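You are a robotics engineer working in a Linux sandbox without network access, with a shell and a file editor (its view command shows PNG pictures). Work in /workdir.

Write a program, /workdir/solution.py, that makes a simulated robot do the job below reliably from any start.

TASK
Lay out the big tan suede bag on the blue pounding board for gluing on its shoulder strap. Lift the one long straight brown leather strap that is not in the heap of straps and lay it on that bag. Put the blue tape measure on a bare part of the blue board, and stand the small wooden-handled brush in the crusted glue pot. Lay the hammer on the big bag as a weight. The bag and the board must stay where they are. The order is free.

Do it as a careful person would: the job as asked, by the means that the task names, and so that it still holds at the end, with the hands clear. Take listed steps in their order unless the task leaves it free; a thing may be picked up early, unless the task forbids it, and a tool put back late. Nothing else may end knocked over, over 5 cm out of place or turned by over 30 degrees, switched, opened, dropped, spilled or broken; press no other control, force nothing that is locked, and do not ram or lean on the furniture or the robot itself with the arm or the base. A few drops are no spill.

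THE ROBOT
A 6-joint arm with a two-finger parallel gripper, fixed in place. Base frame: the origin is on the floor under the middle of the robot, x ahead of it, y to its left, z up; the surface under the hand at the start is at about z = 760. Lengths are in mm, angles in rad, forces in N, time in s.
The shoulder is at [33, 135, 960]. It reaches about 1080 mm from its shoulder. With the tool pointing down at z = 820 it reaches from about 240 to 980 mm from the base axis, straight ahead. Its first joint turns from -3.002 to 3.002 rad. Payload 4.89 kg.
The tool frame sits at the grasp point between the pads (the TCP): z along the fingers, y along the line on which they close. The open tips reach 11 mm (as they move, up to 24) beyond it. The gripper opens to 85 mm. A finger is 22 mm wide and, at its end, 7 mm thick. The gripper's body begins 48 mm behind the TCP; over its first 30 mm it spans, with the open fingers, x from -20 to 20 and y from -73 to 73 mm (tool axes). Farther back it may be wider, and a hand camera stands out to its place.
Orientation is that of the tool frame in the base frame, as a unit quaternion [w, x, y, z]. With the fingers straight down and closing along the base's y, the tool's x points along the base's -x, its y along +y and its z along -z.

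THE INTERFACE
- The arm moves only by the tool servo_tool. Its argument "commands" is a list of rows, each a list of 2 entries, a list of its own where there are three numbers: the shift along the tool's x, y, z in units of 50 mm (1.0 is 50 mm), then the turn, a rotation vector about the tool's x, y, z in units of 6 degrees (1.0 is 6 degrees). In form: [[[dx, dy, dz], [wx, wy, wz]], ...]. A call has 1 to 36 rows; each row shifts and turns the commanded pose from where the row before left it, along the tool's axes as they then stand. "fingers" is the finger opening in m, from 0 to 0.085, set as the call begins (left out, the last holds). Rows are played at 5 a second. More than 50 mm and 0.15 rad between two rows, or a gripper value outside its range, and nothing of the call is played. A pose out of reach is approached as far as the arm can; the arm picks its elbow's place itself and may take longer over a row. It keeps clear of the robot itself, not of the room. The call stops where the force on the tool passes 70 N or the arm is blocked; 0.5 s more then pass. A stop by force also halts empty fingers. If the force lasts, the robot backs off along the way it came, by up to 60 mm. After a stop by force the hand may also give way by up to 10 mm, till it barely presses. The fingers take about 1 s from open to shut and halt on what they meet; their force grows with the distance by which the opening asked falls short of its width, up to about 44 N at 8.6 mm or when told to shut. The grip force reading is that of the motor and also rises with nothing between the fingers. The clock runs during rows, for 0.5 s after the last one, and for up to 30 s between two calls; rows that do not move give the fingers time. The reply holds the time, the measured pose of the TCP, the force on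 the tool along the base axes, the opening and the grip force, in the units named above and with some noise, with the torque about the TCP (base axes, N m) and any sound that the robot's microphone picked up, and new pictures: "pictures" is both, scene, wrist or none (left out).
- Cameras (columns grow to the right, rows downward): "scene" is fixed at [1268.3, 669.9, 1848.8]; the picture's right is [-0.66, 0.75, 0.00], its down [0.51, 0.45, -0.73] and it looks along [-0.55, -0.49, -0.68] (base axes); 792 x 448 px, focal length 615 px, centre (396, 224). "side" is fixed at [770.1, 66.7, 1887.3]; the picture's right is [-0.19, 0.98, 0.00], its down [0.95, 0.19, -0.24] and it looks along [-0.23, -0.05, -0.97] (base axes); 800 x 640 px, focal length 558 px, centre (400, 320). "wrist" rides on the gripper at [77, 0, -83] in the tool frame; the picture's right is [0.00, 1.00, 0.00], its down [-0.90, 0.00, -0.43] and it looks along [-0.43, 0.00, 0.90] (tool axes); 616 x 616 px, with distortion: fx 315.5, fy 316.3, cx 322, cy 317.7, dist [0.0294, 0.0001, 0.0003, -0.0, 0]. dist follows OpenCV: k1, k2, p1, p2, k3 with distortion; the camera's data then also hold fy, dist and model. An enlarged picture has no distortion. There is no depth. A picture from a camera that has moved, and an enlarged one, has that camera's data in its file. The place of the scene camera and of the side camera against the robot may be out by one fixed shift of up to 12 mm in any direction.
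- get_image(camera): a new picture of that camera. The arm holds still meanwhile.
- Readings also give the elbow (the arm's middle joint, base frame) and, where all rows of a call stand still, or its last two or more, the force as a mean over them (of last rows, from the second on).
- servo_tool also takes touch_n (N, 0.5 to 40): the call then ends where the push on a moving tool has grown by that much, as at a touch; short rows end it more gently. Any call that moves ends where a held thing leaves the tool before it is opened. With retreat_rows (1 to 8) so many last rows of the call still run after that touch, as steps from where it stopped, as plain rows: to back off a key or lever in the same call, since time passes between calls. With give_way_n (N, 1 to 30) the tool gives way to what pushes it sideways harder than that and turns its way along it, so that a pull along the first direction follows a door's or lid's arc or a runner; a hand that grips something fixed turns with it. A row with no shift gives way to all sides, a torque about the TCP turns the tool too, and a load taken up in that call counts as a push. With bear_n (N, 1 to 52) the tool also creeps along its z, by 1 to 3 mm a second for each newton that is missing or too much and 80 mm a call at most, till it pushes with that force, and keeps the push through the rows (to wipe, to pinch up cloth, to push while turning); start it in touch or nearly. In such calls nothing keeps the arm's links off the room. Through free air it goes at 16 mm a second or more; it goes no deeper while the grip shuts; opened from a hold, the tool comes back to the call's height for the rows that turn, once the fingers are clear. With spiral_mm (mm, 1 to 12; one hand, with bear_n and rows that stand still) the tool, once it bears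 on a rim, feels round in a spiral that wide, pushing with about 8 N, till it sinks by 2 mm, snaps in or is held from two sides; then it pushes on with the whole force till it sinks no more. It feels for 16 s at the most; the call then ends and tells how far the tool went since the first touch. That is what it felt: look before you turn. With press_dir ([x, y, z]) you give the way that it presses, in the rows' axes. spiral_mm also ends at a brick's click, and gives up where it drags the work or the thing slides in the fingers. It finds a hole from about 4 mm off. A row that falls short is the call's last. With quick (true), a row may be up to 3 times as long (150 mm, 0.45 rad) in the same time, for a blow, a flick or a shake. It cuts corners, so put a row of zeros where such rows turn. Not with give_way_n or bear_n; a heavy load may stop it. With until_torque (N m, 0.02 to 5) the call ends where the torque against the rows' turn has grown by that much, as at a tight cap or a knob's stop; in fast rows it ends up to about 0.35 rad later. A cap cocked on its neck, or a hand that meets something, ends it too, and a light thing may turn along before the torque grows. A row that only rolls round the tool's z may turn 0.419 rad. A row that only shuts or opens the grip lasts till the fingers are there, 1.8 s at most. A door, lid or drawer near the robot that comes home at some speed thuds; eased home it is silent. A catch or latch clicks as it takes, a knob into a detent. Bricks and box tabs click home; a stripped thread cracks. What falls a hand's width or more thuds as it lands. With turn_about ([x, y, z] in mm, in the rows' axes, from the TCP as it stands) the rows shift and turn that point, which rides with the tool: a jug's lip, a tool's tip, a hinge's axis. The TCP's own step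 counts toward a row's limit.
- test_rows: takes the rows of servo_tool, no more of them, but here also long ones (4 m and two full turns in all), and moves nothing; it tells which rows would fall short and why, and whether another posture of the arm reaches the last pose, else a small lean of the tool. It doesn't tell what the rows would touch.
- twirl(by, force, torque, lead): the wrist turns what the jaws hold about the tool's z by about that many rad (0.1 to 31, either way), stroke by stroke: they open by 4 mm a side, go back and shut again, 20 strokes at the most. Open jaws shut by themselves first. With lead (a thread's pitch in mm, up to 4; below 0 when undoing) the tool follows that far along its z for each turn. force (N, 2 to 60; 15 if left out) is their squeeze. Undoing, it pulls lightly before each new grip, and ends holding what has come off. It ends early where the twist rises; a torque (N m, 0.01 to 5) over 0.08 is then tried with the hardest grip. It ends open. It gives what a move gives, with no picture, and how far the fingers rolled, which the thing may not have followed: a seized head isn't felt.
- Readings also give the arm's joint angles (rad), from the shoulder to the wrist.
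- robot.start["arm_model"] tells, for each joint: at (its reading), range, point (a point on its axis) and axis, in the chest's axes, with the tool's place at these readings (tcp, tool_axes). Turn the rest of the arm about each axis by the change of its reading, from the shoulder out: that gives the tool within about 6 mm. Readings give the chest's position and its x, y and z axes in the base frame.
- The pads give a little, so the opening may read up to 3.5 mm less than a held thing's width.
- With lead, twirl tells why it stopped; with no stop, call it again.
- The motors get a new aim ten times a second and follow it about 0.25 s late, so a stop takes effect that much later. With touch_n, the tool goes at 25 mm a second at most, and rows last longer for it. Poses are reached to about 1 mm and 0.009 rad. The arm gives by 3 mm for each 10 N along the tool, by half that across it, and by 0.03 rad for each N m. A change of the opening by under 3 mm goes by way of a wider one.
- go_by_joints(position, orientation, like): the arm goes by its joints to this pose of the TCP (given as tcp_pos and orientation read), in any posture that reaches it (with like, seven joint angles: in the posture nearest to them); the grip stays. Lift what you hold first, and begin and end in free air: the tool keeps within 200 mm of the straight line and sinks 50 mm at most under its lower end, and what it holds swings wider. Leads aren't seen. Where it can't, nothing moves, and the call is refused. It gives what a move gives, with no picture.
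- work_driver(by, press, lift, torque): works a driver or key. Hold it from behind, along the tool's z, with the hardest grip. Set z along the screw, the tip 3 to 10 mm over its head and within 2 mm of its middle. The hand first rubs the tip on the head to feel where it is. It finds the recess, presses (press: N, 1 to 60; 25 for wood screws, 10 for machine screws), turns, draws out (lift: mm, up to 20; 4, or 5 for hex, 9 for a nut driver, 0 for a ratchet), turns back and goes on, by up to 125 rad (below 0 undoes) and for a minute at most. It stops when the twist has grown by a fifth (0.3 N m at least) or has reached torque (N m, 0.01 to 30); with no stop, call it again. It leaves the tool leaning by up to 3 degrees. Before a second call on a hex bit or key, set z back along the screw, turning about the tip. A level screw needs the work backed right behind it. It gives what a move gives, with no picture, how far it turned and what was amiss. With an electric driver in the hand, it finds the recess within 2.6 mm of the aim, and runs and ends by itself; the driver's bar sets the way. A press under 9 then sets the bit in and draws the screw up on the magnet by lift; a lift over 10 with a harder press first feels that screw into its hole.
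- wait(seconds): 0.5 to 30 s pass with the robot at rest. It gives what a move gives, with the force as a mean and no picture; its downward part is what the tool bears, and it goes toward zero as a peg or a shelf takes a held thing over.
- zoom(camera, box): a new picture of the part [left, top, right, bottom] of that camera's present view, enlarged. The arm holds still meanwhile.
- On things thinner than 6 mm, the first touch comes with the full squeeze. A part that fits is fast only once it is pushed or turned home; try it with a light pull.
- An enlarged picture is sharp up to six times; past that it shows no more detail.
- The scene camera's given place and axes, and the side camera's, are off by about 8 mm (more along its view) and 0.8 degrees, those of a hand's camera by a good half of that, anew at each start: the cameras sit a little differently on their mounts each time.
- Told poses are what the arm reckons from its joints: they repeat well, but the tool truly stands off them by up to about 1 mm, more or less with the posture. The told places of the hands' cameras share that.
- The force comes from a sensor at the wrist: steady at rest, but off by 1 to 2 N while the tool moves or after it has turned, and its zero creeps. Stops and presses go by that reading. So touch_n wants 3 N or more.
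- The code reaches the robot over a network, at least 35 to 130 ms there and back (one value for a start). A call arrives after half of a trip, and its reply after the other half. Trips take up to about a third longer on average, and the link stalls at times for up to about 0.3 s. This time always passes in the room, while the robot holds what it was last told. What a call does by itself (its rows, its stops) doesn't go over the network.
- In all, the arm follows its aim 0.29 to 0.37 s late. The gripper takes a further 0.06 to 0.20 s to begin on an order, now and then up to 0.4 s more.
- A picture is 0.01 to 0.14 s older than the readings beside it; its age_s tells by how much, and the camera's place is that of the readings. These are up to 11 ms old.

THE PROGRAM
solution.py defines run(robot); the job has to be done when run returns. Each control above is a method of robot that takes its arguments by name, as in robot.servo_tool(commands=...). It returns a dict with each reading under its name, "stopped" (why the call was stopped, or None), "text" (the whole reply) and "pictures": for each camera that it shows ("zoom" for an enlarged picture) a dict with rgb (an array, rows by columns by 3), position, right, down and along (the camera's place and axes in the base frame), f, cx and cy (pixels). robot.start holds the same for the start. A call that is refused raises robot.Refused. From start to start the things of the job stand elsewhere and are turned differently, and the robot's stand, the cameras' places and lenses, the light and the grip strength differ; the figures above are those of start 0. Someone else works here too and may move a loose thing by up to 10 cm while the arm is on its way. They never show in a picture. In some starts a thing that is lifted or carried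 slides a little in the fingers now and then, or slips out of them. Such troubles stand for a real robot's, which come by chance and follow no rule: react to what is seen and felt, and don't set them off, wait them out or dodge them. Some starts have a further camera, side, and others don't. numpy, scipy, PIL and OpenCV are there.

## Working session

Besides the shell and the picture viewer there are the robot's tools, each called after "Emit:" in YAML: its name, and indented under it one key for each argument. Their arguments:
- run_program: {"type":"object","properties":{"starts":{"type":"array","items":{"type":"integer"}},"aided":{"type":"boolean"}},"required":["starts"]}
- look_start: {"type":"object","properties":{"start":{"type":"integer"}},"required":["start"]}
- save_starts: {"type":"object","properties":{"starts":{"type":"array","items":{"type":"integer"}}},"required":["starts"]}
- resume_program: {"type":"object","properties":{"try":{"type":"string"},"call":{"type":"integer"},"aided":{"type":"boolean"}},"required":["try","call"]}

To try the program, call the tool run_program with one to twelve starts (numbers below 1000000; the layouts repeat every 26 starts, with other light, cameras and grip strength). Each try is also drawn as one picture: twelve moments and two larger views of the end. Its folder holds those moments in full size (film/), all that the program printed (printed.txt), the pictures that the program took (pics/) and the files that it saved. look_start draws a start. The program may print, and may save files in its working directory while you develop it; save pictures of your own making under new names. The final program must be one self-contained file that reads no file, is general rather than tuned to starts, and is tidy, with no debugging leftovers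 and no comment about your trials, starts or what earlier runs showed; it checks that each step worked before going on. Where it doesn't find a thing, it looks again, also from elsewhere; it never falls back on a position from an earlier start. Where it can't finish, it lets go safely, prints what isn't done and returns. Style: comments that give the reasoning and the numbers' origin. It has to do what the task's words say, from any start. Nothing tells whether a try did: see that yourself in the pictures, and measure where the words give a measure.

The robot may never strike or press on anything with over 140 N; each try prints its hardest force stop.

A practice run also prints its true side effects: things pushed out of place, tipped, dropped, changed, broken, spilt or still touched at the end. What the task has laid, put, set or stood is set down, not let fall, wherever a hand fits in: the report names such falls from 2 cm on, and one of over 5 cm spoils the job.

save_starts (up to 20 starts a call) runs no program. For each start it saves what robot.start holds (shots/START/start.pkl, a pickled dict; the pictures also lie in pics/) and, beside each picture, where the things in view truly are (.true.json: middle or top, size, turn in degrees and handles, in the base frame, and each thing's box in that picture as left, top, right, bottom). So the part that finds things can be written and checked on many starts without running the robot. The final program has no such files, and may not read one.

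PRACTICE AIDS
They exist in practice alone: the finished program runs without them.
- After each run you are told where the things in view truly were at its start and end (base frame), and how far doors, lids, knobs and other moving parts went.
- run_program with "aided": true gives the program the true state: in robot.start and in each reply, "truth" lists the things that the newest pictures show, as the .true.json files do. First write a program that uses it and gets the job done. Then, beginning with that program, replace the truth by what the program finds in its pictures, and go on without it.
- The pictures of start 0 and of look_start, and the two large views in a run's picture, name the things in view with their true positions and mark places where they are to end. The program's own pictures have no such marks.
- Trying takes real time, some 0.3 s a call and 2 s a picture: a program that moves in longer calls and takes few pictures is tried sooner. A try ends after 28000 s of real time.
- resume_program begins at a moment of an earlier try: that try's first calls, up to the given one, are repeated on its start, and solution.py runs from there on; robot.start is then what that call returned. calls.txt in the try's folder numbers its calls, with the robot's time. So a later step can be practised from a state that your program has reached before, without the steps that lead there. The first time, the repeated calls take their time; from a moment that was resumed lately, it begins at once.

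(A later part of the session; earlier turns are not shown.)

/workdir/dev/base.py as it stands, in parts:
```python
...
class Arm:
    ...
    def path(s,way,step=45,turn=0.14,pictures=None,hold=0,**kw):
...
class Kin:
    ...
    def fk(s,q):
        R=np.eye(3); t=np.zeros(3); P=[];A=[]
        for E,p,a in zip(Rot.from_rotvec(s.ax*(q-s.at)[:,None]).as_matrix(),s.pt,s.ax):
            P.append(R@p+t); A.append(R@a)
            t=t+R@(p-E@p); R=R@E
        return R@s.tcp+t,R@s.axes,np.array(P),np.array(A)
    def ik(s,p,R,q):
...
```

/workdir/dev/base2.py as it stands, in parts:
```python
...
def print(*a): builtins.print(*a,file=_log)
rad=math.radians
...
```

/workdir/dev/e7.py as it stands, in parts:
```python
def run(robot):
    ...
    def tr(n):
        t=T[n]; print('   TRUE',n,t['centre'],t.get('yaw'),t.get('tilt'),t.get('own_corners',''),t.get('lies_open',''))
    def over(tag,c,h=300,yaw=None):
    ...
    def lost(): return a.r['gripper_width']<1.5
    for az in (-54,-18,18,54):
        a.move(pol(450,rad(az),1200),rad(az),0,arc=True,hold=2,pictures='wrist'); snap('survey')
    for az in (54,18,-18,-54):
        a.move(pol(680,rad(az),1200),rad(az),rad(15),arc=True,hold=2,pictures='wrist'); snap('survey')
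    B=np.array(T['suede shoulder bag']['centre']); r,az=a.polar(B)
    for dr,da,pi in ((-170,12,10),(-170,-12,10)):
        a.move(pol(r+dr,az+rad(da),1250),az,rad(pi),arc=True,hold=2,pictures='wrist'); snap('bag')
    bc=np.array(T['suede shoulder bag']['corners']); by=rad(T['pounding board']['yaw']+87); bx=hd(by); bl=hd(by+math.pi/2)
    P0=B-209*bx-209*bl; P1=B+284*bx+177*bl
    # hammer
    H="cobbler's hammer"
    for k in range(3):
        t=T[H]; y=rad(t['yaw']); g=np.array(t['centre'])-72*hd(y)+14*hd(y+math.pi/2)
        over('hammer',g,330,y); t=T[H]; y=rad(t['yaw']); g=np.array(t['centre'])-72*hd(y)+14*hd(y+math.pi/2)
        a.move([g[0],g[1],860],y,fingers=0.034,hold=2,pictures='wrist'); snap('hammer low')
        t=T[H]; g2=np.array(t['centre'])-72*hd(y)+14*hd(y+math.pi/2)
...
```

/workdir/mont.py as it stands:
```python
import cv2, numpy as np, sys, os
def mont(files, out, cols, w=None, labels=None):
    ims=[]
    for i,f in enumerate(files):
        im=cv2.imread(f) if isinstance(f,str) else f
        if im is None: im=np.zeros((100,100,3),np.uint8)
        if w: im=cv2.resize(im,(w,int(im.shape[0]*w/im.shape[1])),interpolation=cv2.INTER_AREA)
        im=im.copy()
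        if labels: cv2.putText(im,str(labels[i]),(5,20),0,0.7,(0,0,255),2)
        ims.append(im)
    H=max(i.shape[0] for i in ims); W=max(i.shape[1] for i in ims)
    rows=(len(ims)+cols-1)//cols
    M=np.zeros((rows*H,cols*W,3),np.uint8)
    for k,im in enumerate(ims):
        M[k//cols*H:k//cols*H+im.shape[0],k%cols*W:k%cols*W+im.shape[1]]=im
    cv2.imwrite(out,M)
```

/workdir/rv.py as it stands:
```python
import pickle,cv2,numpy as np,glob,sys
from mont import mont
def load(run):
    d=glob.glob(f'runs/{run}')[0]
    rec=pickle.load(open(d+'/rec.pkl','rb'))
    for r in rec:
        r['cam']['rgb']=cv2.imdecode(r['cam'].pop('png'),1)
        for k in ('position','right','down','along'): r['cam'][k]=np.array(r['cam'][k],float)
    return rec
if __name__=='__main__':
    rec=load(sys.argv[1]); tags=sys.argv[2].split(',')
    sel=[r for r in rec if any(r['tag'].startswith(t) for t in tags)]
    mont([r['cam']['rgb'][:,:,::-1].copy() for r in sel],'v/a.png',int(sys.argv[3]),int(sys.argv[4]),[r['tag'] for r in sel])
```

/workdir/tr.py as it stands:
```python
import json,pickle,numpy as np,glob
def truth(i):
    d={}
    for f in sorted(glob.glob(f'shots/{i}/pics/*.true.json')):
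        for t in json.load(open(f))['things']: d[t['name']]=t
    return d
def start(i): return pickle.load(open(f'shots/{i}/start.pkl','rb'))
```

View /workdir/v/a.png

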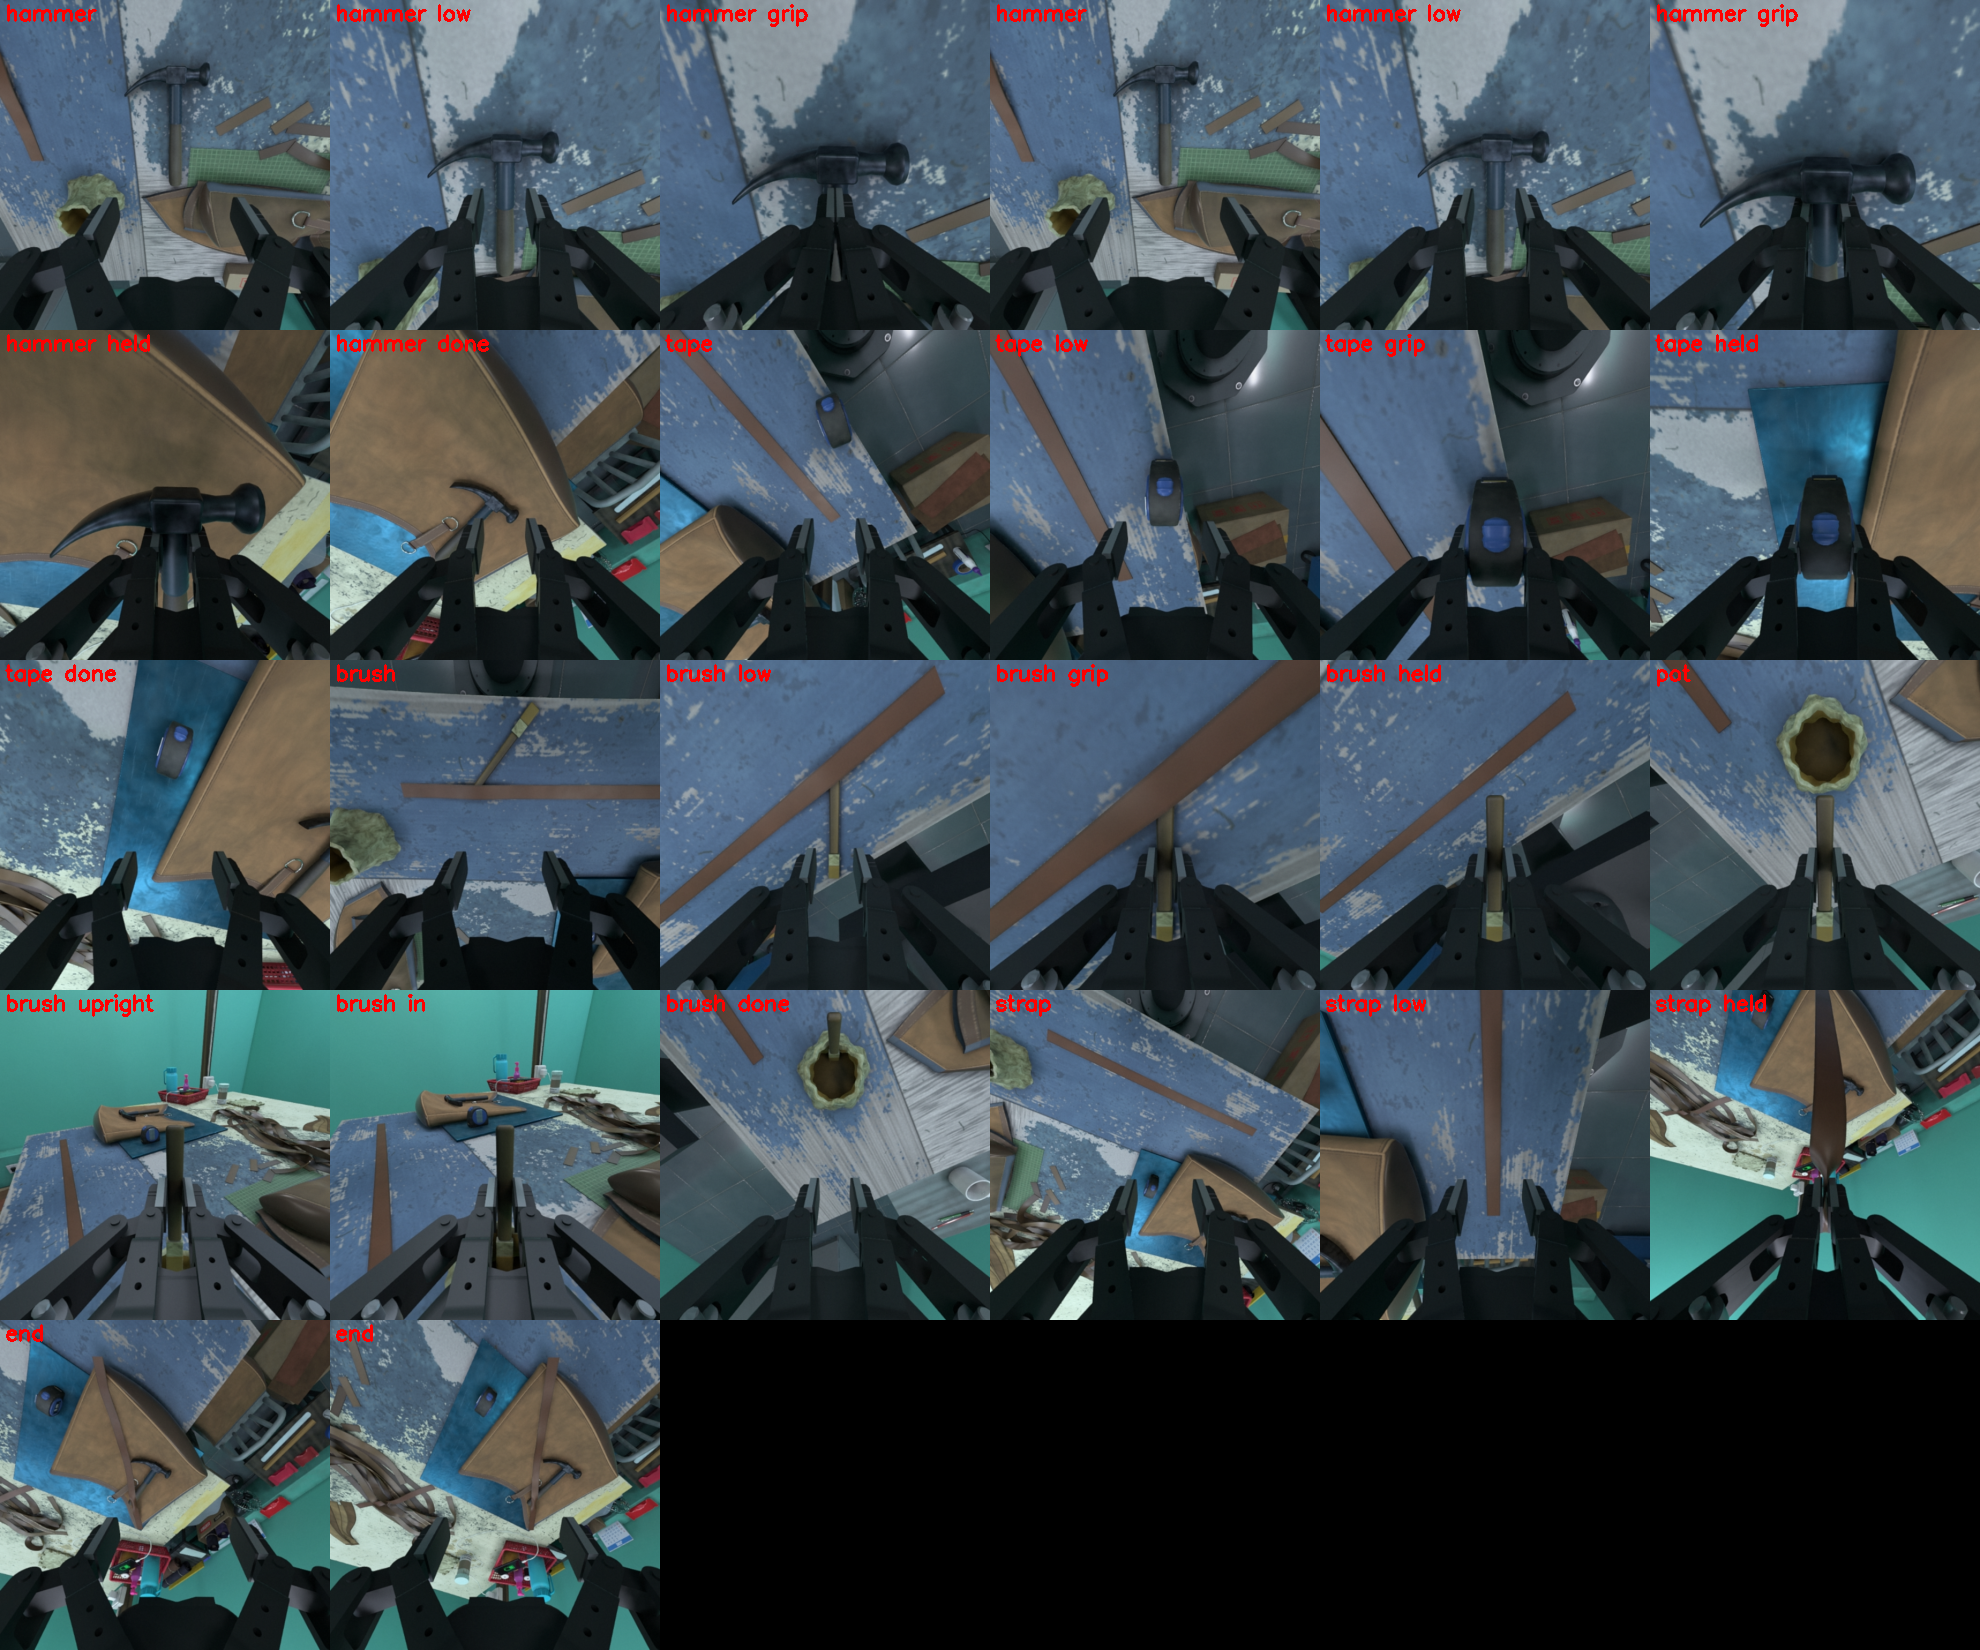

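```bash
cd /workdir; python3 - <<'E'
from rv import *
for s in (0,5,7,14,19,20):
    rec=load(f'010_start{s}'); last={}
    for i,r in enumerate(rec):
        for n,t in r['T'].items():
            c=np.array(t.get('centre',t.get('top')))
            if n in last and np.linalg.norm(c-last[n])>4 : print(s,i,r['tag'],n,last[n],'->',c) if not n.split()[-1] in r['tag'] and not (n.startswith('tape') and 'tape' in r['tag']) else None
            last[n]=c
E
grep -n -A14 "TRUE suede" runs/010_start14/log.txt | cut -c1-170; python3 - <<'E'
import sys; sys.path.insert(0,'/workdir')
import os; os.chdir('/workdir')
from rv import *
L=[]
for s,tags in ((14,['tape grip','tape held','tape done']),(7,['brush','brush low','brush grip','brush held','brush upright','brush done']),(0,['strap','strap low','strap lost'])):
    for r in load(f'010_start{s}'):
        if r['tag'] in tags: L.append((r['cam']['rgb'][:,:,::-1].copy(),f"{s} {r['tag']}"))
mont([l[0] for l in L],'v/a.png',4,450,[l[1] for l in L])
E
```

```text
0 10 hammer leather offcut [ 779. -281.  761.] -> [ 917. -306.  761.]
0 11 hammer low leather offcut [ 917. -306.  761.] -> [ 978. -265.  761.]
0 14 hammer done suede shoulder bag [704. 312. 788.] -> [699. 314. 784.]
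0 14 hammer done front D-ring [769. 353. 786.] -> [764. 354. 776.]
0 14 hammer done back D-ring [905. 314. 772.] -> [900. 319. 772.]
0 15 tape leather offcut [ 978. -265.  761.] -> [ 779. -281.  761.]
0 18 tape held leather offcut [ 779. -281.  761.] -> [ 917. -306.  761.]
0 23 brush held long shoulder strap [351. -50. 761.] -> [357. -60. 818.]
0 24 pot long shoulder strap [357. -60. 818.] -> [ 415. -308.  776.]
0 24 pot glue brush [ 332. -114.  925.] -> [ 400. -371.  935.]
0 24 pot leather offcut [ 917. -306.  761.] -> [ 779. -281.  761.]
0 25 brush upright long shoulder strap [ 415. -308.  776.] -> [ 381. -327.  770.]
0 26 brush in crusted glue pot [ 460. -289.  801.] -> [ 465. -284.  801.]
0 26 brush in leather offcut [ 779. -281.  761.] -> [ 871. -284.  762.]
0 27 brush done leather offcut [ 871. -284.  762.] -> [ 779. -281.  761.]
5 10 hammer leather offcut [829. -81. 761.] -> [ 967. -106.  761.]
5 11 hammer low leather offcut [ 967. -106.  761.] -> [1028.  -66.  761.]
5 13 hammer leather offcut [1028.  -66.  761.] -> [ 967. -106.  761.]
5 14 hammer low leather offcut [ 967. -106.  761.] -> [1028.  -66.  761.]
5 17 hammer done suede shoulder bag [754. 512. 788.] -> [753. 512. 784.]
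5 17 hammer done front D-ring [819. 553. 786.] -> [817. 551. 776.]
5 21 tape held leather offcut [1028.  -66.  761.] -> [921. -85. 762.]
5 27 pot glue brush [337.  11. 929.] -> [ 459. -357.  938.]
5 28 brush upright leather offcut [921. -85. 762.] -> [829. -81. 761.]
5 29 brush in crusted glue pot [ 510. -269.  801.] -> [ 513. -263.  801.]
5 29 brush in leather offcut [829. -81. 761.] -> [ 912. -145.  763.]
5 30 brush done leather offcut [ 912. -145.  763.] -> [829. -81. 761.]
5 34 end long shoulder strap [ 560.  333. 1168.] -> [776. 504. 798.]
7 11 hammer low leather offcut [971. 397. 761.] -> [985. 468. 761.]
7 14 hammer done suede shoulder bag [383. 683. 788.] -> [375. 681. 784.]
7 14 hammer done front D-ring [400. 758. 786.] -> [392. 754. 776.]
7 14 hammer done back D-ring [524. 827. 772.] -> [514. 826. 772.]
7 18 tape held leather offcut [985. 468. 761.] -> [971. 397. 761.]
7 19 tape done leather offcut [971. 397. 761.] -> [985. 468. 761.]
7 20 brush leather offcut [985. 468. 761.] -> [855. 317. 761.]
7 24 pot glue brush [492. 167. 938.] -> [ 666. -223.  942.]
7 26 brush in crusted glue pot [ 685. -122.  801.] -> [ 686. -116.  801.]
7 31 end long shoulder strap [ 376.  459. 1168.] -> [418. 733. 793.]
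14 11 hammer low leather offcut [830. 538. 761.] -> [844. 610. 761.]
14 14 hammer done suede shoulder bag [242. 825. 788.] -> [242. 824. 784.]
14 14 hammer done front D-ring [259. 899. 786.] -> [260. 897. 776.]
14 18 tape held leather offcut [844. 610. 761.] -> [830. 538. 761.]
14 19 tape done leather offcut [830. 538. 761.] -> [781. 521. 762.]
14 21 brush low leather offcut [781. 521. 762.] -> [714. 458. 761.]
14 22 brush grip leather offcut [714. 458. 761.] -> [781. 521. 762.]
14 23 brush held leather offcut [781. 521. 762.] -> [714. 458. 761.]
14 24 pot glue brush [520. 189. 928.] -> [669. -30. 933.]
14 26 brush in crusted glue pot [656.  72. 801.] -> [655.  77. 801.]
14 26 brush in leather offcut [714. 458. 761.] -> [818. 471. 763.]
14 27 brush done leather offcut [818. 471. 763.] -> [714. 458. 761.]
14 31 end long shoulder strap [ 237.  569. 1166.] -> [271. 850. 796.]
14 31 end cobbler's hammer [239. 896. 789.] -> [237. 899. 787.]
19 10 hammer leather offcut [ 829. -481.  761.] -> [ 967. -506.  761.]
19 11 hammer low leather offcut [ 967. -506.  761.] -> [1028. -465.  761.]
19 14 hammer done suede shoulder bag [754. 112. 788.] -> [753. 113. 784.]
19 14 hammer done front D-ring [819. 153. 786.] -> [817. 151. 776.]
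19 18 tape held leather offcut [1028. -465.  761.] -> [ 912. -545.  763.]
19 24 pot glue brush [ 290. -229.  929.] -> [ 395. -730.  936.]
19 31 end long shoulder strap [ 587.  -46. 1170.] -> [808. 125. 794.]
20 11 hammer low leather offcut [ 967. -306.  761.] -> [1028. -266.  761.]
20 14 hammer done suede shoulder bag [754. 312. 788.] -> [753. 312. 784.]
20 14 hammer done front D-ring [819. 353. 786.] -> [818. 351. 776.]
20 18 tape held leather offcut [1028. -266.  761.] -> [ 921. -285.  762.]
20 19 tape done leather offcut [ 921. -285.  762.] -> [ 967. -306.  761.]
20 20 brush leather offcut [ 967. -306.  761.] -> [ 921. -285.  762.]
20 21 brush low leather offcut [ 921. -285.  762.] -> [ 829. -281.  761.]
20 24 pot glue brush [ 470. -145.  930.] -> [ 439. -503.  935.]
20 26 brush in crusted glue pot [ 509. -430.  801.] -> [ 516. -423.  801.]
20 26 brush in leather offcut [ 829. -281.  761.] -> [ 921. -285.  762.]
20 27 brush done leather offcut [ 921. -285.  762.] -> [ 829. -281.  761.]
20 31 end long shoulder strap [ 590.  154. 1169.] -> [811. 327. 794.]
26:   TRUE suede shoulder bag [242.0, 824.0, 784.0] None None  
27-move [117.8 615.5 976.7] err 0.6 F [0.1, 0.3, 1.6] w 34.5 t 71.6 None
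28-move [110.3 539.1 880.1] err 0.7 F [0.3, 0.6, 2.0] w 60.3 t 73.4 None
29-move [111.8 539.8 804.9] err 1.1 F [-1.4, 0.7, -0.5] w 60.3 t 77.2 None
30-grip [111.8 539.8 805. ] F [-1.3, 0.5, 0.0] w 32.1 25.2 t 78.9 None
31-move [111.1 538.1 889.6] err 1.0 F [-0.2, -0.3, -3.1] w 32.1 t 80.4 None
32-move [401.8 593.5 888.8] err 1.4 F [-0.1, -0.8, -3.7] w 32.7 t 83.8 None
33-   TRUE tape measure [398.0, 597.0, 838.0] -131.0 22  
34-move [404.1 595.4 850. ] err 15.2 F [-3.6, -5.2, 27.7] w 32.1 t 84.9 None
35-move [404.  595.4 846.2] err 66.2 F [0.5, 0.9, -3.3] w 32.1 t 86.0 stopped in row 3: the force on the tool changed by as much as was aske
36-grip [403.4 594.8 847.9] F [0.5, -0.3, -0.5] w 60.3 0.1 t 87.8 None
37-move [402.8 594.  999.8] err 1.0 F [0.7, 0.2, -0.4] w 60.3 t 89.3 None
38-move [440.5 660.8 977.1] err 0.6 F [0.4, 0.2, -0.1] w 60.3 t 90.8 None
39-   TRUE tape measure [410.0, 601.0, 803.0] -135.0 1  
40-move [590.2 218.1 977.8] err 0.8 F [0.7, -0.9, -1.2] w 60.3 t 94.4 None
```

View /workdir/v/a.png

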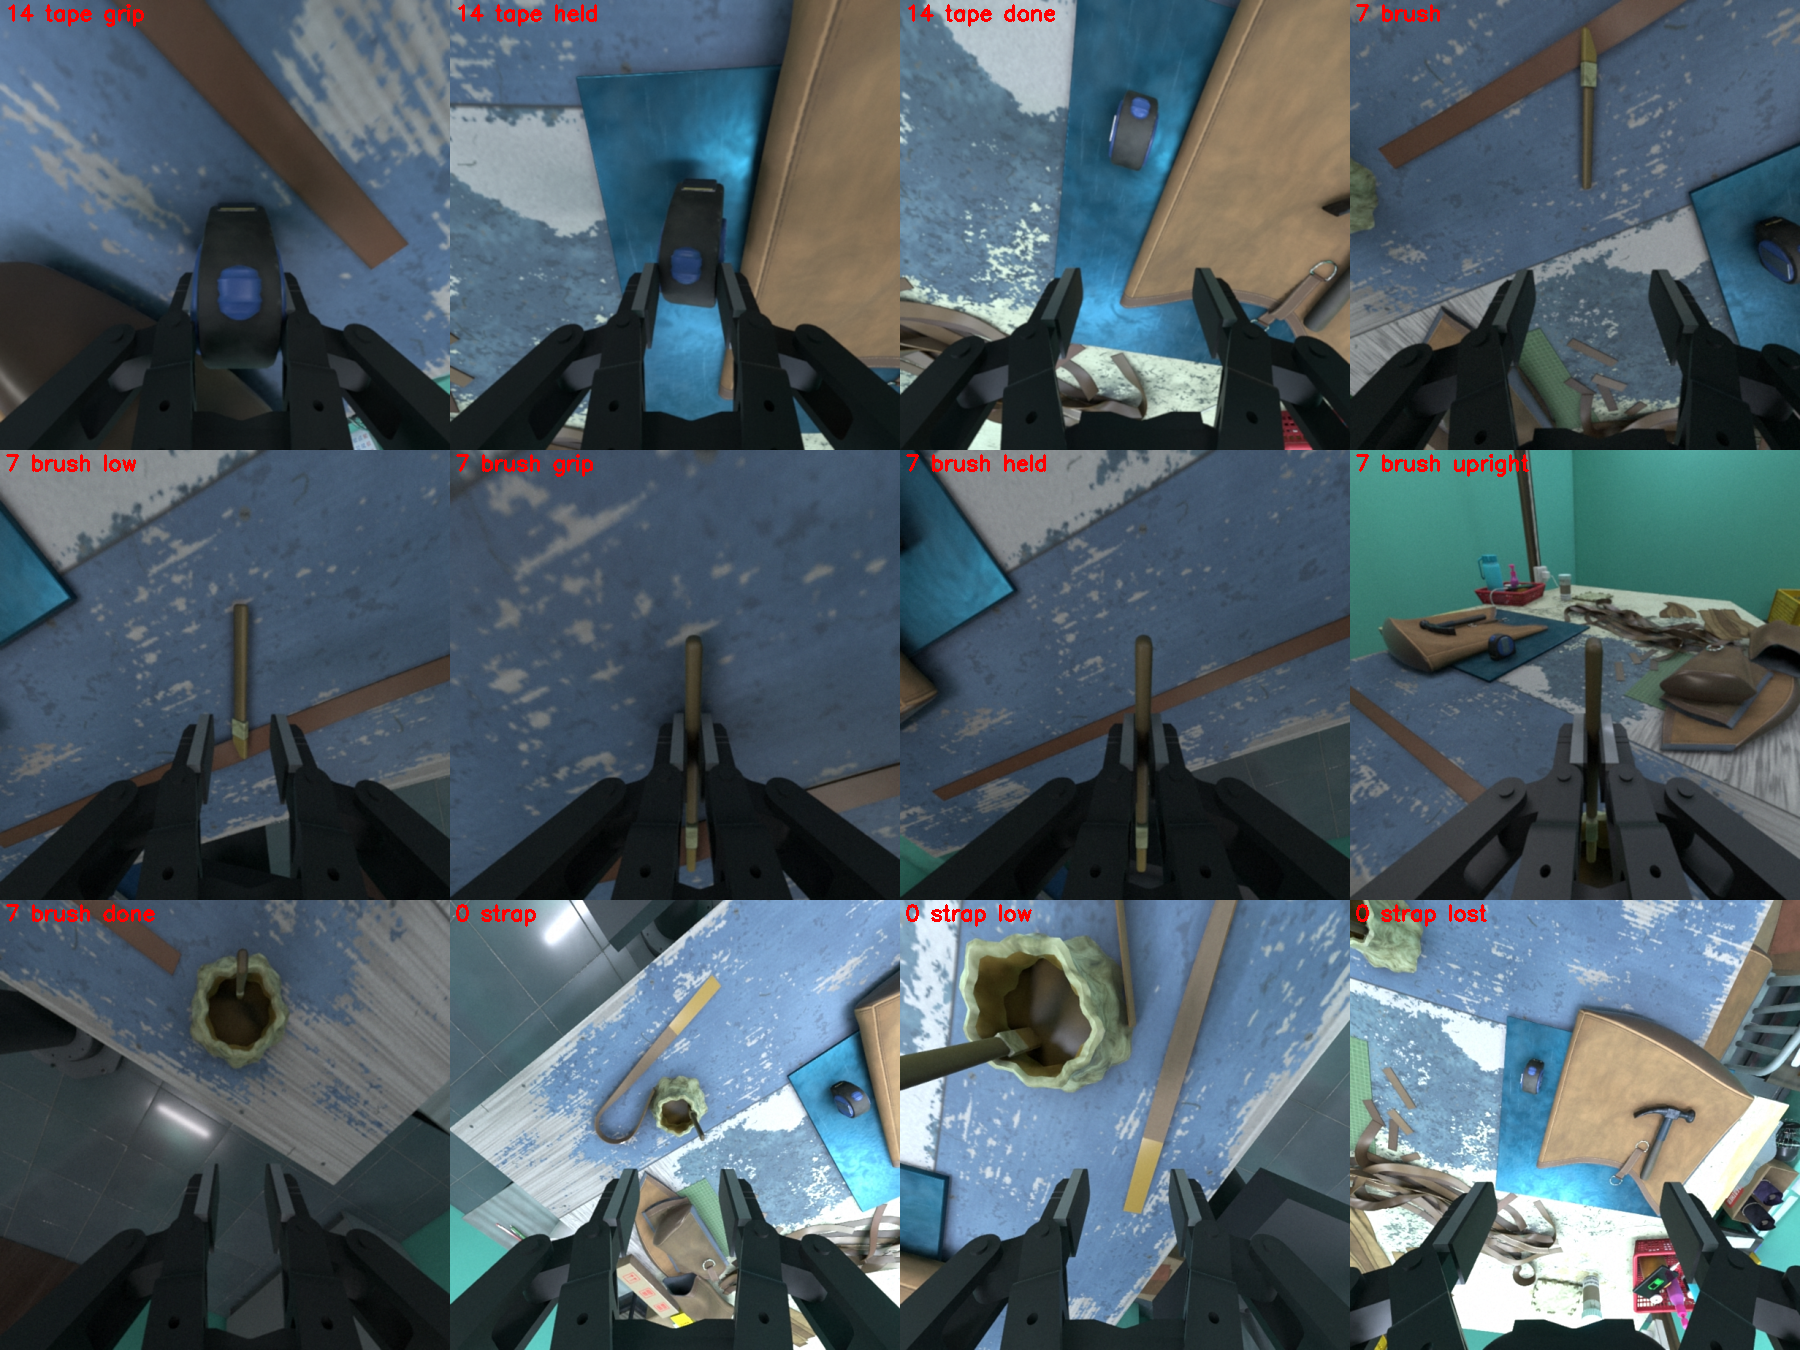

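```bash
cd /workdir; cat > lay.py <<'E'
from tr import *
import cv2,math
im=np.full((1300,1000,3),255,np.uint8)
for i in range(26):
    T=truth(i)
    if 'suede shoulder bag' not in T: print(i,'nobag',list(T)); continue
    B=np.array(T['suede shoulder bag']['centre'])[:2]; by=math.radians(T['pounding board']['yaw']+87)
    R=np.array([[math.cos(by),math.sin(by)],[-math.sin(by),math.cos(by)]])
    f=lambda p:R@(np.array(p[:2])-B)+[754,312]
    g=lambda p:(int(650-f(p)[1]*0.9-50),int(1150-f(p)[0]*0.9))
    s=f'{i:2d} base {f([60,0]).round()} '
    cv2.circle(im,g([60,0]),6,(0,0,0),-1)
    for n,col in (("cobbler's hammer",(0,0,0)),('tape measure',(255,0,0)),('glue brush',(0,150,200)),('crusted glue pot',(0,160,0))):
        if n not in T: s+=n+' -'; continue
        t=T[n]; c=np.array(t['centre']); y=math.radians(t['yaw']); s+=f"{n.split()[-1]} {f(c).round()} {round(math.degrees(y-by))%360:3d} "
        d=np.array([math.cos(y),math.sin(y),0])*t['size'][0]/2
        if 'pot' in n: cv2.circle(im,g(c),int(66*.9),col,1)
        else: cv2.line(im,g(c-d),g(c+d),col,2)
        cv2.putText(im,str(i),g(c),0,0.45,col,1)
    if 'long shoulder strap' in T:
        c=np.array(T['long shoulder strap']['own_corners']); cv2.polylines(im,[np.array([g(p) for p in c])],True,(0,0,200),1)
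    print(s)
cv2.polylines(im,[np.array([(int(600-y*.9),int(1150-x*.9)) for x,y in ((545,103),(624,552),(1038,489),(959,79))])],True,(0,100,200),2)
cv2.imwrite('v/a.png',im[150:1200])
E
python3 lay.py
```

```text
 0 base [110.   0.] hammer [ 685. -308.] 270 measure [482. -27.]  73 brush [ 381. -115.] 187 pot [ 510. -289.] 256 
 1 base [60.  0.] hammer [ 685. -308.] 270 measure [294. 113.]  58 brush [ 527. -167.] 124 pot [ 476. -441.]  34 
 2 base [60.  0.] hammer [ 685. -308.] 270 measure [500.  30.] 270 brush [ 510. -113.] 270 pot [ 550. -300.] 270 
 3 base [60.  0.] hammer [ 685. -308.] 270 measure [ 516. -143.]  91 brush [ 310. -195.] 259 pot [ 405. -466.] 100 
 4 base [ 60. 100.] hammer [ 685. -308.] 270 measure [ 520. -155.] 219 brush [354. -82.]  90 pot [ 488. -528.] 282 
 5 base [  60. -200.] hammer [ 685. -308.] 270 measure [285. 114.] 256 brush [ 338. -190.] 143 pot [ 510. -469.] 352 
 6 base [ 60. -50.] hammer [ 685. -308.] 270 measure [310. 178.] 206 brush [ 363. -183.] 138 pot [ 460. -514.] 236 
 7 base [43. 57.] hammer [ 685. -308.] 270 measure [316.  76.] 137 brush [ 466. -130.] 155 pot [ 398. -471.] 291 
 8 base [ 110. -100.] hammer [ 685. -308.] 270 measure [510. -73.] 112 brush [ 516. -176.]  27 pot [ 550. -300.] 270 
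 9 base [110. -50.] hammer [ 685. -308.] 270 measure [482. -45.]  47 brush [ 330. -204.] 294 pot [ 502. -415.] 185 
10 base [  60. -100.] hammer [ 685. -308.] 270 measure [448. -16.] 258 brush [ 533. -115.] 164 pot [ 478. -409.]  51 
11 base [60.  0.] hammer [ 685. -308.] 270 measure [311. -69.] 337 brush [ 503. -164.]  93 pot [ 500. -507.] 183 
12 base [110.  50.] hammer [ 685. -308.] 270 measure [523.  18.] 301 brush [ 466. -147.] 230 pot [ 507. -329.] 280 
13 base [60.  0.] hammer [ 685. -308.] 270 measure [342. -70.] 181 brush [ 478. -153.]  42 pot [ 489. -473.] 160 
14 base [  42. -143.] hammer [ 685. -308.] 270 measure [459. 202.] 225 brush [ 500. -334.] 357 pot [ 514. -513.]  96 
15 base [60.  0.] hammer [ 685. -308.] 270 measure [459. 233.] 200 brush [ 302. -139.] 117 pot [ 550. -300.] 270 
16 base [110.  50.] hammer [ 685. -308.] 270 measure [500.  30.] 270 brush [ 510. -113.] 270 pot [ 550. -300.] 270 
17 base [ 60. -50.] hammer [ 685. -308.] 270 measure [500.  30.] 270 brush [ 510. -113.] 270 pot [ 550. -300.] 270 
18 base [ 60. 100.] hammer [ 685. -308.] 270 measure [458.  57.]  91 brush [432. -91.]  53 pot [ 523. -364.] 258 
19 base [ 60. 200.] hammer [ 685. -308.] 270 measure [445. 240.] 107 brush [290. -31.]  84 pot [ 488. -487.] 120 
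20 base [60.  0.] hammer [ 685. -308.] 270 measure [ 384. -114.] 167 brush [ 470. -146.]  78 pot [ 509. -430.]  62 
21 base [60.  0.] hammer [ 685. -308.] 270 measure [468.  30.] 302 brush [ 308. -203.] 288 pot [ 485. -427.] 224 
22 base [ 60. 200.] hammer [ 685. -308.] 270 measure [323. 168.]  49 brush [361. -91.] 170 pot [ 498. -285.]  95 
23 base [60.  0.] hammer [ 685. -308.] 270 measure [341. -48.] 190 brush [ 481. -191.]  96 pot [ 448. -460.] 226 
24 base [ 60. -50.] hammer [ 685. -308.] 270 measure [349.  -2.]  83 brush [ 441. -157.] 113 pot [ 430. -495.] 148 
25 base [110.   0.] hammer [ 685. -308.] 270 measure [445.  43.]  95 brush [ 470. -116.] 187 pot [ 525. -259.] 173 
```

View /workdir/v/a.png

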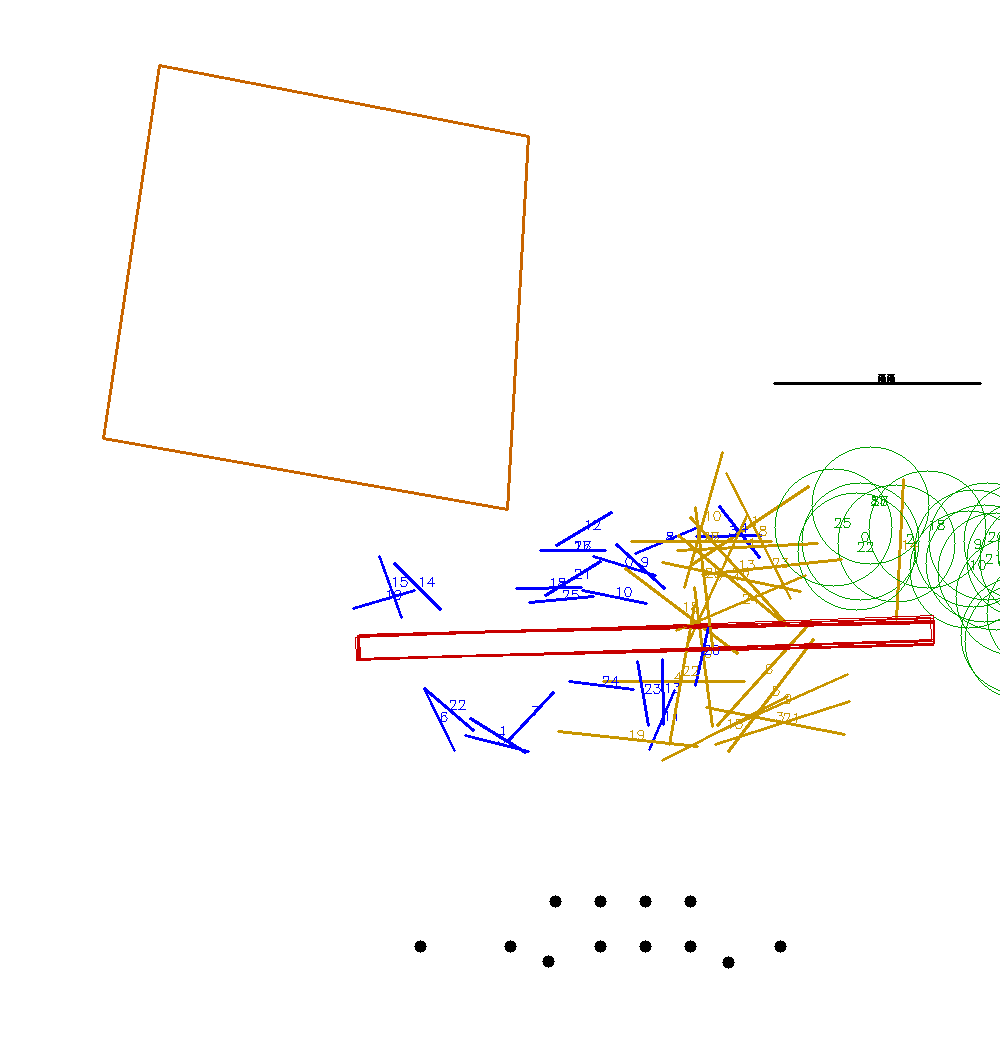

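```bash
cd /workdir; sed -n '/class Kin/,$p' dev/base.py; python3 - <<'E'
from tr import *
s=start(0); print(s.keys()); import pprint; pprint.pprint(s['arm_model'],width=200)
E
```

```text
class Kin:
    def __init__(s,start):
        m=start['arm_model']; s.idx=[i for i,a in enumerate(m['axis']) if any(a)]
        C=np.array(start['chest axes'],float).T; o=np.array(start['chest position'],float)
        s.at=np.array(m['at'])[s.idx]; s.rng=np.array(m['range'])[s.idx]
        s.pt=np.array(m['point'])[s.idx]@C.T+o; s.ax=np.array([unit(a) for a in np.array(m['axis'])[s.idx]])@C.T
        s.tcp=C@m['tcp']+o; s.axes=Rot.from_matrix(C@np.array(m['tool_axes']).T).as_matrix()
    def fk(s,q):
        R=np.eye(3); t=np.zeros(3); P=[];A=[]
        for E,p,a in zip(Rot.from_rotvec(s.ax*(q-s.at)[:,None]).as_matrix(),s.pt,s.ax):
            P.append(R@p+t); A.append(R@a)
            t=t+R@(p-E@p); R=R@E
        return R@s.tcp+t,R@s.axes,np.array(P),np.array(A)
    def ik(s,p,R,q):
        q=np.array(q,float)
        for i in range(60):
            t,Q,P,A=s.fk(q)
            e=np.r_[p-t,200*Rot.from_matrix(R@Q.T).as_rotvec()]
            if np.linalg.norm(e)<0.5: return q
            J=np.r_[np.cross(A,t-P).T,200*A.T]
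            d=J.T@np.linalg.solve(J@J.T+100*np.eye(6),e)
            q=np.clip(q+d*min(1,0.4/np.abs(d).max()),s.rng[:,0],s.rng[:,1])
        return None
dict_keys(['stopped', 'text', 'clock', 'tcp_pos', 'orientation', 'ft_force', 'torque', 'gripper_width', 'grip_force', 'joint angles', 'elbow', 'chest position', 'chest axes', 'pictures', 'arm_model'])
{'at': [0.19583, -0.159, 0.0, 1.88129, 1.72526, 1.57184, 0.19687],
 'axis': [[0.0, 0.0, 1.0], [-0.1946, 0.9809, 0.0], [0.0, 0.0, 0.0], [-0.1946, 0.9809, 0.0], [0.1946, -0.9809, 0.0], [-0.9809, -0.1946, -0.0029], [0.0031, -0.0005, -1.0]],
 'point': [[60.0, 0.0, 0.0], [33.1, 135.4, 0.0], [33.1, 135.4, 0.0], [-7.3, -6.2, 419.6], [372.8, 69.2, 360.5], [348.0, 193.8, 360.5], [446.4, 213.2, 260.8]],
 'range': [[-2.96706, 2.96706], [-1.65806, 1.95477], [0.0, 0.0], [0.03491, 2.86234], [-1.15192, 4.76475], [-2.96706, 2.96706], [-3.05433, 3.05433]],
 'slides': [False, False, False, False, False, False, False],
 'tcp': [446.9, 213.1, 118.7],
 'tool_axes': [[-1.0, 0.001, -0.0031], [0.001, 1.0, -0.0005], [0.0031, -0.0005, -1.0]]}
```

```bash
cd /workdir; cat > k1.py <<'E'
from tr import *
import math
from scipy.spatial.transform import Rotation as Rot
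def unit(v): v=np.asarray(v,float); return v/np.linalg.norm(v)
src=open('dev/base.py').read(); exec(src[src.index('class Kin'):])
def tool_axes(yaw,pitch=0.0): return Rot.from_euler('ZY',[yaw,-pitch]).as_matrix()@np.diag([-1.,1,-1])
K=Kin(start(0)); rad=math.radians
def path(poses,q):
    out=[]
    for (p0,y0,t0),(p1,y1,t1) in zip(poses,poses[1:]):
        for t in np.linspace(0,1,16)[1:]:
            q2=K.ik(p0+t*(p1-p0),tool_axes(y0+t*(y1-y0),t0+t*(t1-t0)),q)
            if q2 is None: return None
            out.append(q2); q=q2
    return np.array(out)
if __name__=='__main__':
  for r in (350,420,500,600,700,810,870):
    for off in (0,-30,-60,-90,-120,-135,-150,45,90,135):
        h=rad(off); P=np.array([60+r,0,0.]); f=-np.array([math.cos(h),math.sin(h),0]); pit=rad(-84); R=tool_axes(h,pit); tip=np.array([-103,0,21.])
        at=lambda z,d:P+[0,0,z]+f*d-R@tip
        ps=[(K.tcp,0,0),(P+[0,0,980],h,0),(at(870,0),h,pit),(at(790,0),h,pit),(at(790,31),h,pit),(at(790,-20),h,pit),(at(930,-20),h,pit),(at(930,-20),h,0)]
        Q=path(ps,K.at)
        if Q is None: print(r,off,'FAIL'); continue
        Q=Q[15:]; zs=np.array([K.fk(q)[2][:,2] for q in Q])
        qi=Q[29]; 
        print(r,off,'max step',np.degrees(np.abs(np.diff(Q,axis=0)).max()).round(),'min sin q5',np.abs(np.sin(Q[:,4])).min().round(2),'q',np.degrees(qi).round(),'zmin',zs[:,3:].min(0).round(), 'w1',K.fk(qi)[2][3].round(),'w2',K.fk(qi)[2][4].round())
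E
python3 k1.py
```

```text
350 0 max step 5.0 min sin q5 0.97 q [-13.  41.  90.  48. 103.  -1.] zmin [1019. 1019.  910.] w1 [ 622. -121. 1019.] w2 [ 650.    2. 1019.]
350 -30 max step 6.0 min sin q5 1.0 q [-26.  39.  94.  49.  86.   0.] zmin [1019. 1019.  910.] w1 [ 563. -235. 1019.] w2 [ 618. -121. 1019.]
350 -60 max step 5.0 min sin q5 0.93 q [-39.  34. 105.  55.  70.   2.] zmin [1019. 1019.  910.] w1 [ 446. -308. 1019.] w2 [ 527. -210. 1019.]
350 -90 max step 5.0 min sin q5 0.78 q [-54.  25. 121.  64.  54.   4.] zmin [1019. 1019.  910.] w1 [ 300. -316. 1019.] w2 [ 402. -240. 1019.]
350 -120 max step 7.0 min sin q5 0.57 q [-69.  13. 141.  74.  40.   7.] zmin [1018. 1018.  910.] w1 [ 160. -247. 1019.] w2 [ 279. -202. 1019.]
350 -135 max step 9.0 min sin q5 0.45 q [-79.   6. 152.  79.  34.   9.] zmin [1017. 1017.  910.] w1 [ 104. -184. 1018.] w2 [ 229. -159. 1018.]
350 -150 FAIL
350 45 max step 6.0 min sin q5 0.74 q [  5.  37.  99.  54. 130.  -5.] zmin [1019. 1019.  910.] w1 [ 584.   50. 1019.] w2 [ 574.  176. 1019.]
350 90 max step 15.0 min sin q5 0.25 q [ 18.  24. 125.  78. 162. -18.] zmin [1011. 1011.  910.] w1 [ 417.  120. 1014.] w2 [ 379.  241. 1014.]
350 135 FAIL
420 0 max step 6.0 min sin q5 0.98 q [-12.  49.  75.  40. 101.  -1.] zmin [1019. 1019.  910.] w1 [ 695. -122. 1019.] w2 [ 720.    2. 1019.]
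420 -30 max step 6.0 min sin q5 0.99 q [-23.  47.  80.  42.  83.   1.] zmin [1019. 1019.  910.] w1 [ 638. -238. 1019.] w2 [ 688. -121. 1019.]
420 -60 max step 5.0 min sin q5 0.9 q [-35.  40.  93.  50.  65.   3.] zmin [1019. 1019.  910.] w1 [ 523. -315. 1019.] w2 [ 596. -211. 1019.]
420 -90 max step 5.0 min sin q5 0.7 q [-47.  30. 112.  60.  47.   6.] zmin [1019. 1019.  910.] w1 [ 378. -328. 1019.] w2 [ 470. -240. 1019.]
420 -120 max step 10.0 min sin q5 0.41 q [-58.  18. 134.  75.  28.  11.] zmin [1017. 1017.  910.] w1 [ 235. -266. 1018.] w2 [ 343. -199. 1018.]
420 -135 max step 16.0 min sin q5 0.22 q [-63.  12. 146.  86.  19.  18.] zmin [1008. 1008.  910.] w1 [ 175. -207. 1014.] w2 [ 288. -148. 1015.]
420 -150 FAIL
420 45 max step 6.0 min sin q5 0.74 q [  4.  43.  86.  47. 131.  -5.] zmin [1019. 1019.  910.] w1 [ 653.   50. 1019.] w2 [ 644.  176. 1019.]
420 90 max step 17.0 min sin q5 0.22 q [ 15.  29. 116.  77. 164. -21.] zmin [1008. 1008.  910.] w1 [ 476.  118. 1013.] w2 [ 444.  241. 1013.]
420 135 FAIL
500 0 max step 7.0 min sin q5 0.98 q [-10.  60.  53.  29. 100.  -1.] zmin [1019. 1019.  910.] w1 [ 778. -123. 1019.] w2 [ 800.    2. 1019.]
500 -30 max step 7.0 min sin q5 0.99 q [-21.  56.  60.  33.  81.   1.] zmin [1019. 1019.  910.] w1 [ 723. -241. 1019.] w2 [ 767. -122. 1019.]
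500 -60 max step 6.0 min sin q5 0.86 q [-31.  48.  77.  42.  61.   3.] zmin [1019. 1019.  910.] w1 [ 610. -320. 1019.] w2 [ 675. -211. 1019.]
500 -90 max step 7.0 min sin q5 0.62 q [-41.  37.  99.  55.  41.   7.] zmin [1018. 1019.  910.] w1 [ 465. -337. 1019.] w2 [ 548. -240. 1019.]
500 -120 max step 15.0 min sin q5 0.26 q [-48.  24. 124.  77.  19.  18.] zmin [1012. 1012.  910.] w1 [ 319. -278. 1015.] w2 [ 413. -193. 1015.]
500 -135 max step 21.0 min sin q5 0.1 q [-50.  20. 142. 121.   8.  49.] zmin [923. 923. 909.] w1 [ 237. -201.  985.] w2 [ 334. -119.  985.]
500 -150 max step 29.0 min sin q5 0.15 q [-50.  54. 143. 257.  12. 150.] zmin [826. 826. 909.] w1 [ 213. -169.  834.] w2 [310. -87. 834.]
500 45 max step 7.0 min sin q5 0.73 q [  4.  52.  68.  39. 131.  -5.] zmin [1019. 1019.  910.] w1 [ 732.   50. 1019.] w2 [ 724.  177. 1019.]
500 90 max step 19.0 min sin q5 0.2 q [ 13.  35. 104.  75. 166. -25.] zmin [1004. 1004.  910.] w1 [ 546.  118. 1010.] w2 [ 518.  241. 1010.]
500 135 max step 13.0 min sin q5 0.58 q [   7.   53.  129.  262.  142. -172.] zmin [821. 821. 910.] w1 [382.  49. 822.] w2 [366. 175. 821.]
600 0 FAIL
600 -30 FAIL
600 -60 max step 7.0 min sin q5 0.83 q [-27.  61.  52.  30.  57.   4.] zmin [1019. 1019.  910.] w1 [ 717. -325. 1019.] w2 [ 774. -212. 1019.]
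600 -90 max step 9.0 min sin q5 0.54 q [-35.  46.  81.  48.  35.   9.] zmin [1018. 1018.  910.] w1 [ 573. -345. 1018.] w2 [ 645. -241. 1018.]
600 -120 max step 22.0 min sin q5 0.15 q [-39.  31. 113.  87.  11.  32.] zmin [991. 991. 909.] w1 [ 412. -281. 1004.] w2 [ 493. -183. 1004.]
600 -135 max step 21.0 min sin q5 0.11 q [-40.  48. 125. 214.   8. 131.] zmin [837. 837. 909.] w1 [ 343. -227.  855.] w2 [ 424. -129.  855.]
600 -150 max step 18.0 min sin q5 0.35 q [-38.  53. 125. 253.  23. 166.] zmin [823. 823. 910.] w1 [ 344. -210.  824.] w2 [ 422. -109.  824.]
600 45 max step 11.0 min sin q5 0.73 q [  3.  68.  37.  23. 132.  -5.] zmin [1019. 1019.  910.] w1 [ 830.   50. 1019.] w2 [ 823.  177. 1019.]
600 90 max step 22.0 min sin q5 0.17 q [ 11.  44.  88.  71. 168. -29.] zmin [1000. 1000.  910.] w1 [ 636.  117. 1007.] w2 [ 612.  242. 1007.]
600 135 max step 12.0 min sin q5 0.61 q [   6.   55.  114.  249.  140. -173.] zmin [821. 821. 910.] w1 [479.  49. 821.] w2 [466. 176. 821.]
700 0 FAIL
700 -30 FAIL
700 -60 FAIL
700 -90 max step 11.0 min sin q5 0.48 q [-30.  57.  58.  38.  31.  10.] zmin [1017. 1018.  910.] w1 [ 679. -351. 1018.] w2 [ 742. -241. 1018.]
700 -120 max step 20.0 min sin q5 0.1 q [-33.  41. 102. 114.   7.  61.] zmin [928. 928. 909.] w1 [ 492. -275.  969.] w2 [ 562. -169.  969.]
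700 -135 max step 21.0 min sin q5 0.2 q [-33.  56. 103. 223.  14. 154.] zmin [827. 827. 910.] w1 [ 476. -260.  831.] w2 [ 545. -153.  831.]
700 -150 max step 13.0 min sin q5 0.47 q [-30.  56. 108. 242.  30. 170.] zmin [822. 822. 910.] w1 [ 461. -225.  822.] w2 [ 525. -115.  822.]
700 45 FAIL
700 90 FAIL
700 135 max step 10.0 min sin q5 0.63 q [   5.   59.   98.  237.  139. -173.] zmin [821. 821. 910.] w1 [577.  49. 821.] w2 [567. 176. 821.]
810 0 FAIL
810 -30 FAIL
810 -60 FAIL
810 -90 FAIL
810 -120 max step 7.0 min sin q5 0.1 q [-28.  57.  83. 155.   6. 105.] zmin [864. 864. 909.] w1 [ 599. -283.  894.] w2 [ 660. -171.  894.]
810 -135 max step 17.0 min sin q5 0.29 q [-27.  64.  80. 215.  19. 162.] zmin [824. 824. 910.] w1 [ 605. -275.  826.] w2 [ 663. -162.  826.]
810 -150 max step 11.0 min sin q5 0.56 q [-25.  62.  88. 229.  36. 172.] zmin [822. 821. 910.] w1 [ 583. -233.  822.] w2 [ 636. -118.  822.]
810 45 FAIL
810 90 FAIL
810 135 max step 10.0 min sin q5 0.64 q [   4.   66.   76.  223.  139. -173.] zmin [821. 821. 910.] w1 [685.  50. 821.] w2 [677. 176. 821.]
870 0 FAIL
870 -30 FAIL
870 -60 FAIL
870 -90 FAIL
870 -120 max step 15.0 min sin q5 0.11 q [-26.  66.  66. 164.   7. 122.] zmin [849. 849. 909.] w1 [ 672. -294.  867.] w2 [ 728. -180.  867.]
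870 -135 max step 15.0 min sin q5 0.33 q [-25.  70.  66. 209.  21. 164.] zmin [824. 824. 910.] w1 [ 672. -280.  825.] w2 [ 726. -165.  825.]
870 -150 max step 12.0 min sin q5 0.59 q [-23.  67.  75. 222.  38. 172.] zmin [821. 821. 910.] w1 [ 648. -236.  822.] w2 [ 697. -119.  821.]
870 45 FAIL
870 90 FAIL
870 135 max step 11.0 min sin q5 0.65 q [   4.   72.   62.  215.  138. -173.] zmin [821. 821. 910.] w1 [745.  50. 821.] w2 [737. 176. 821.]
```

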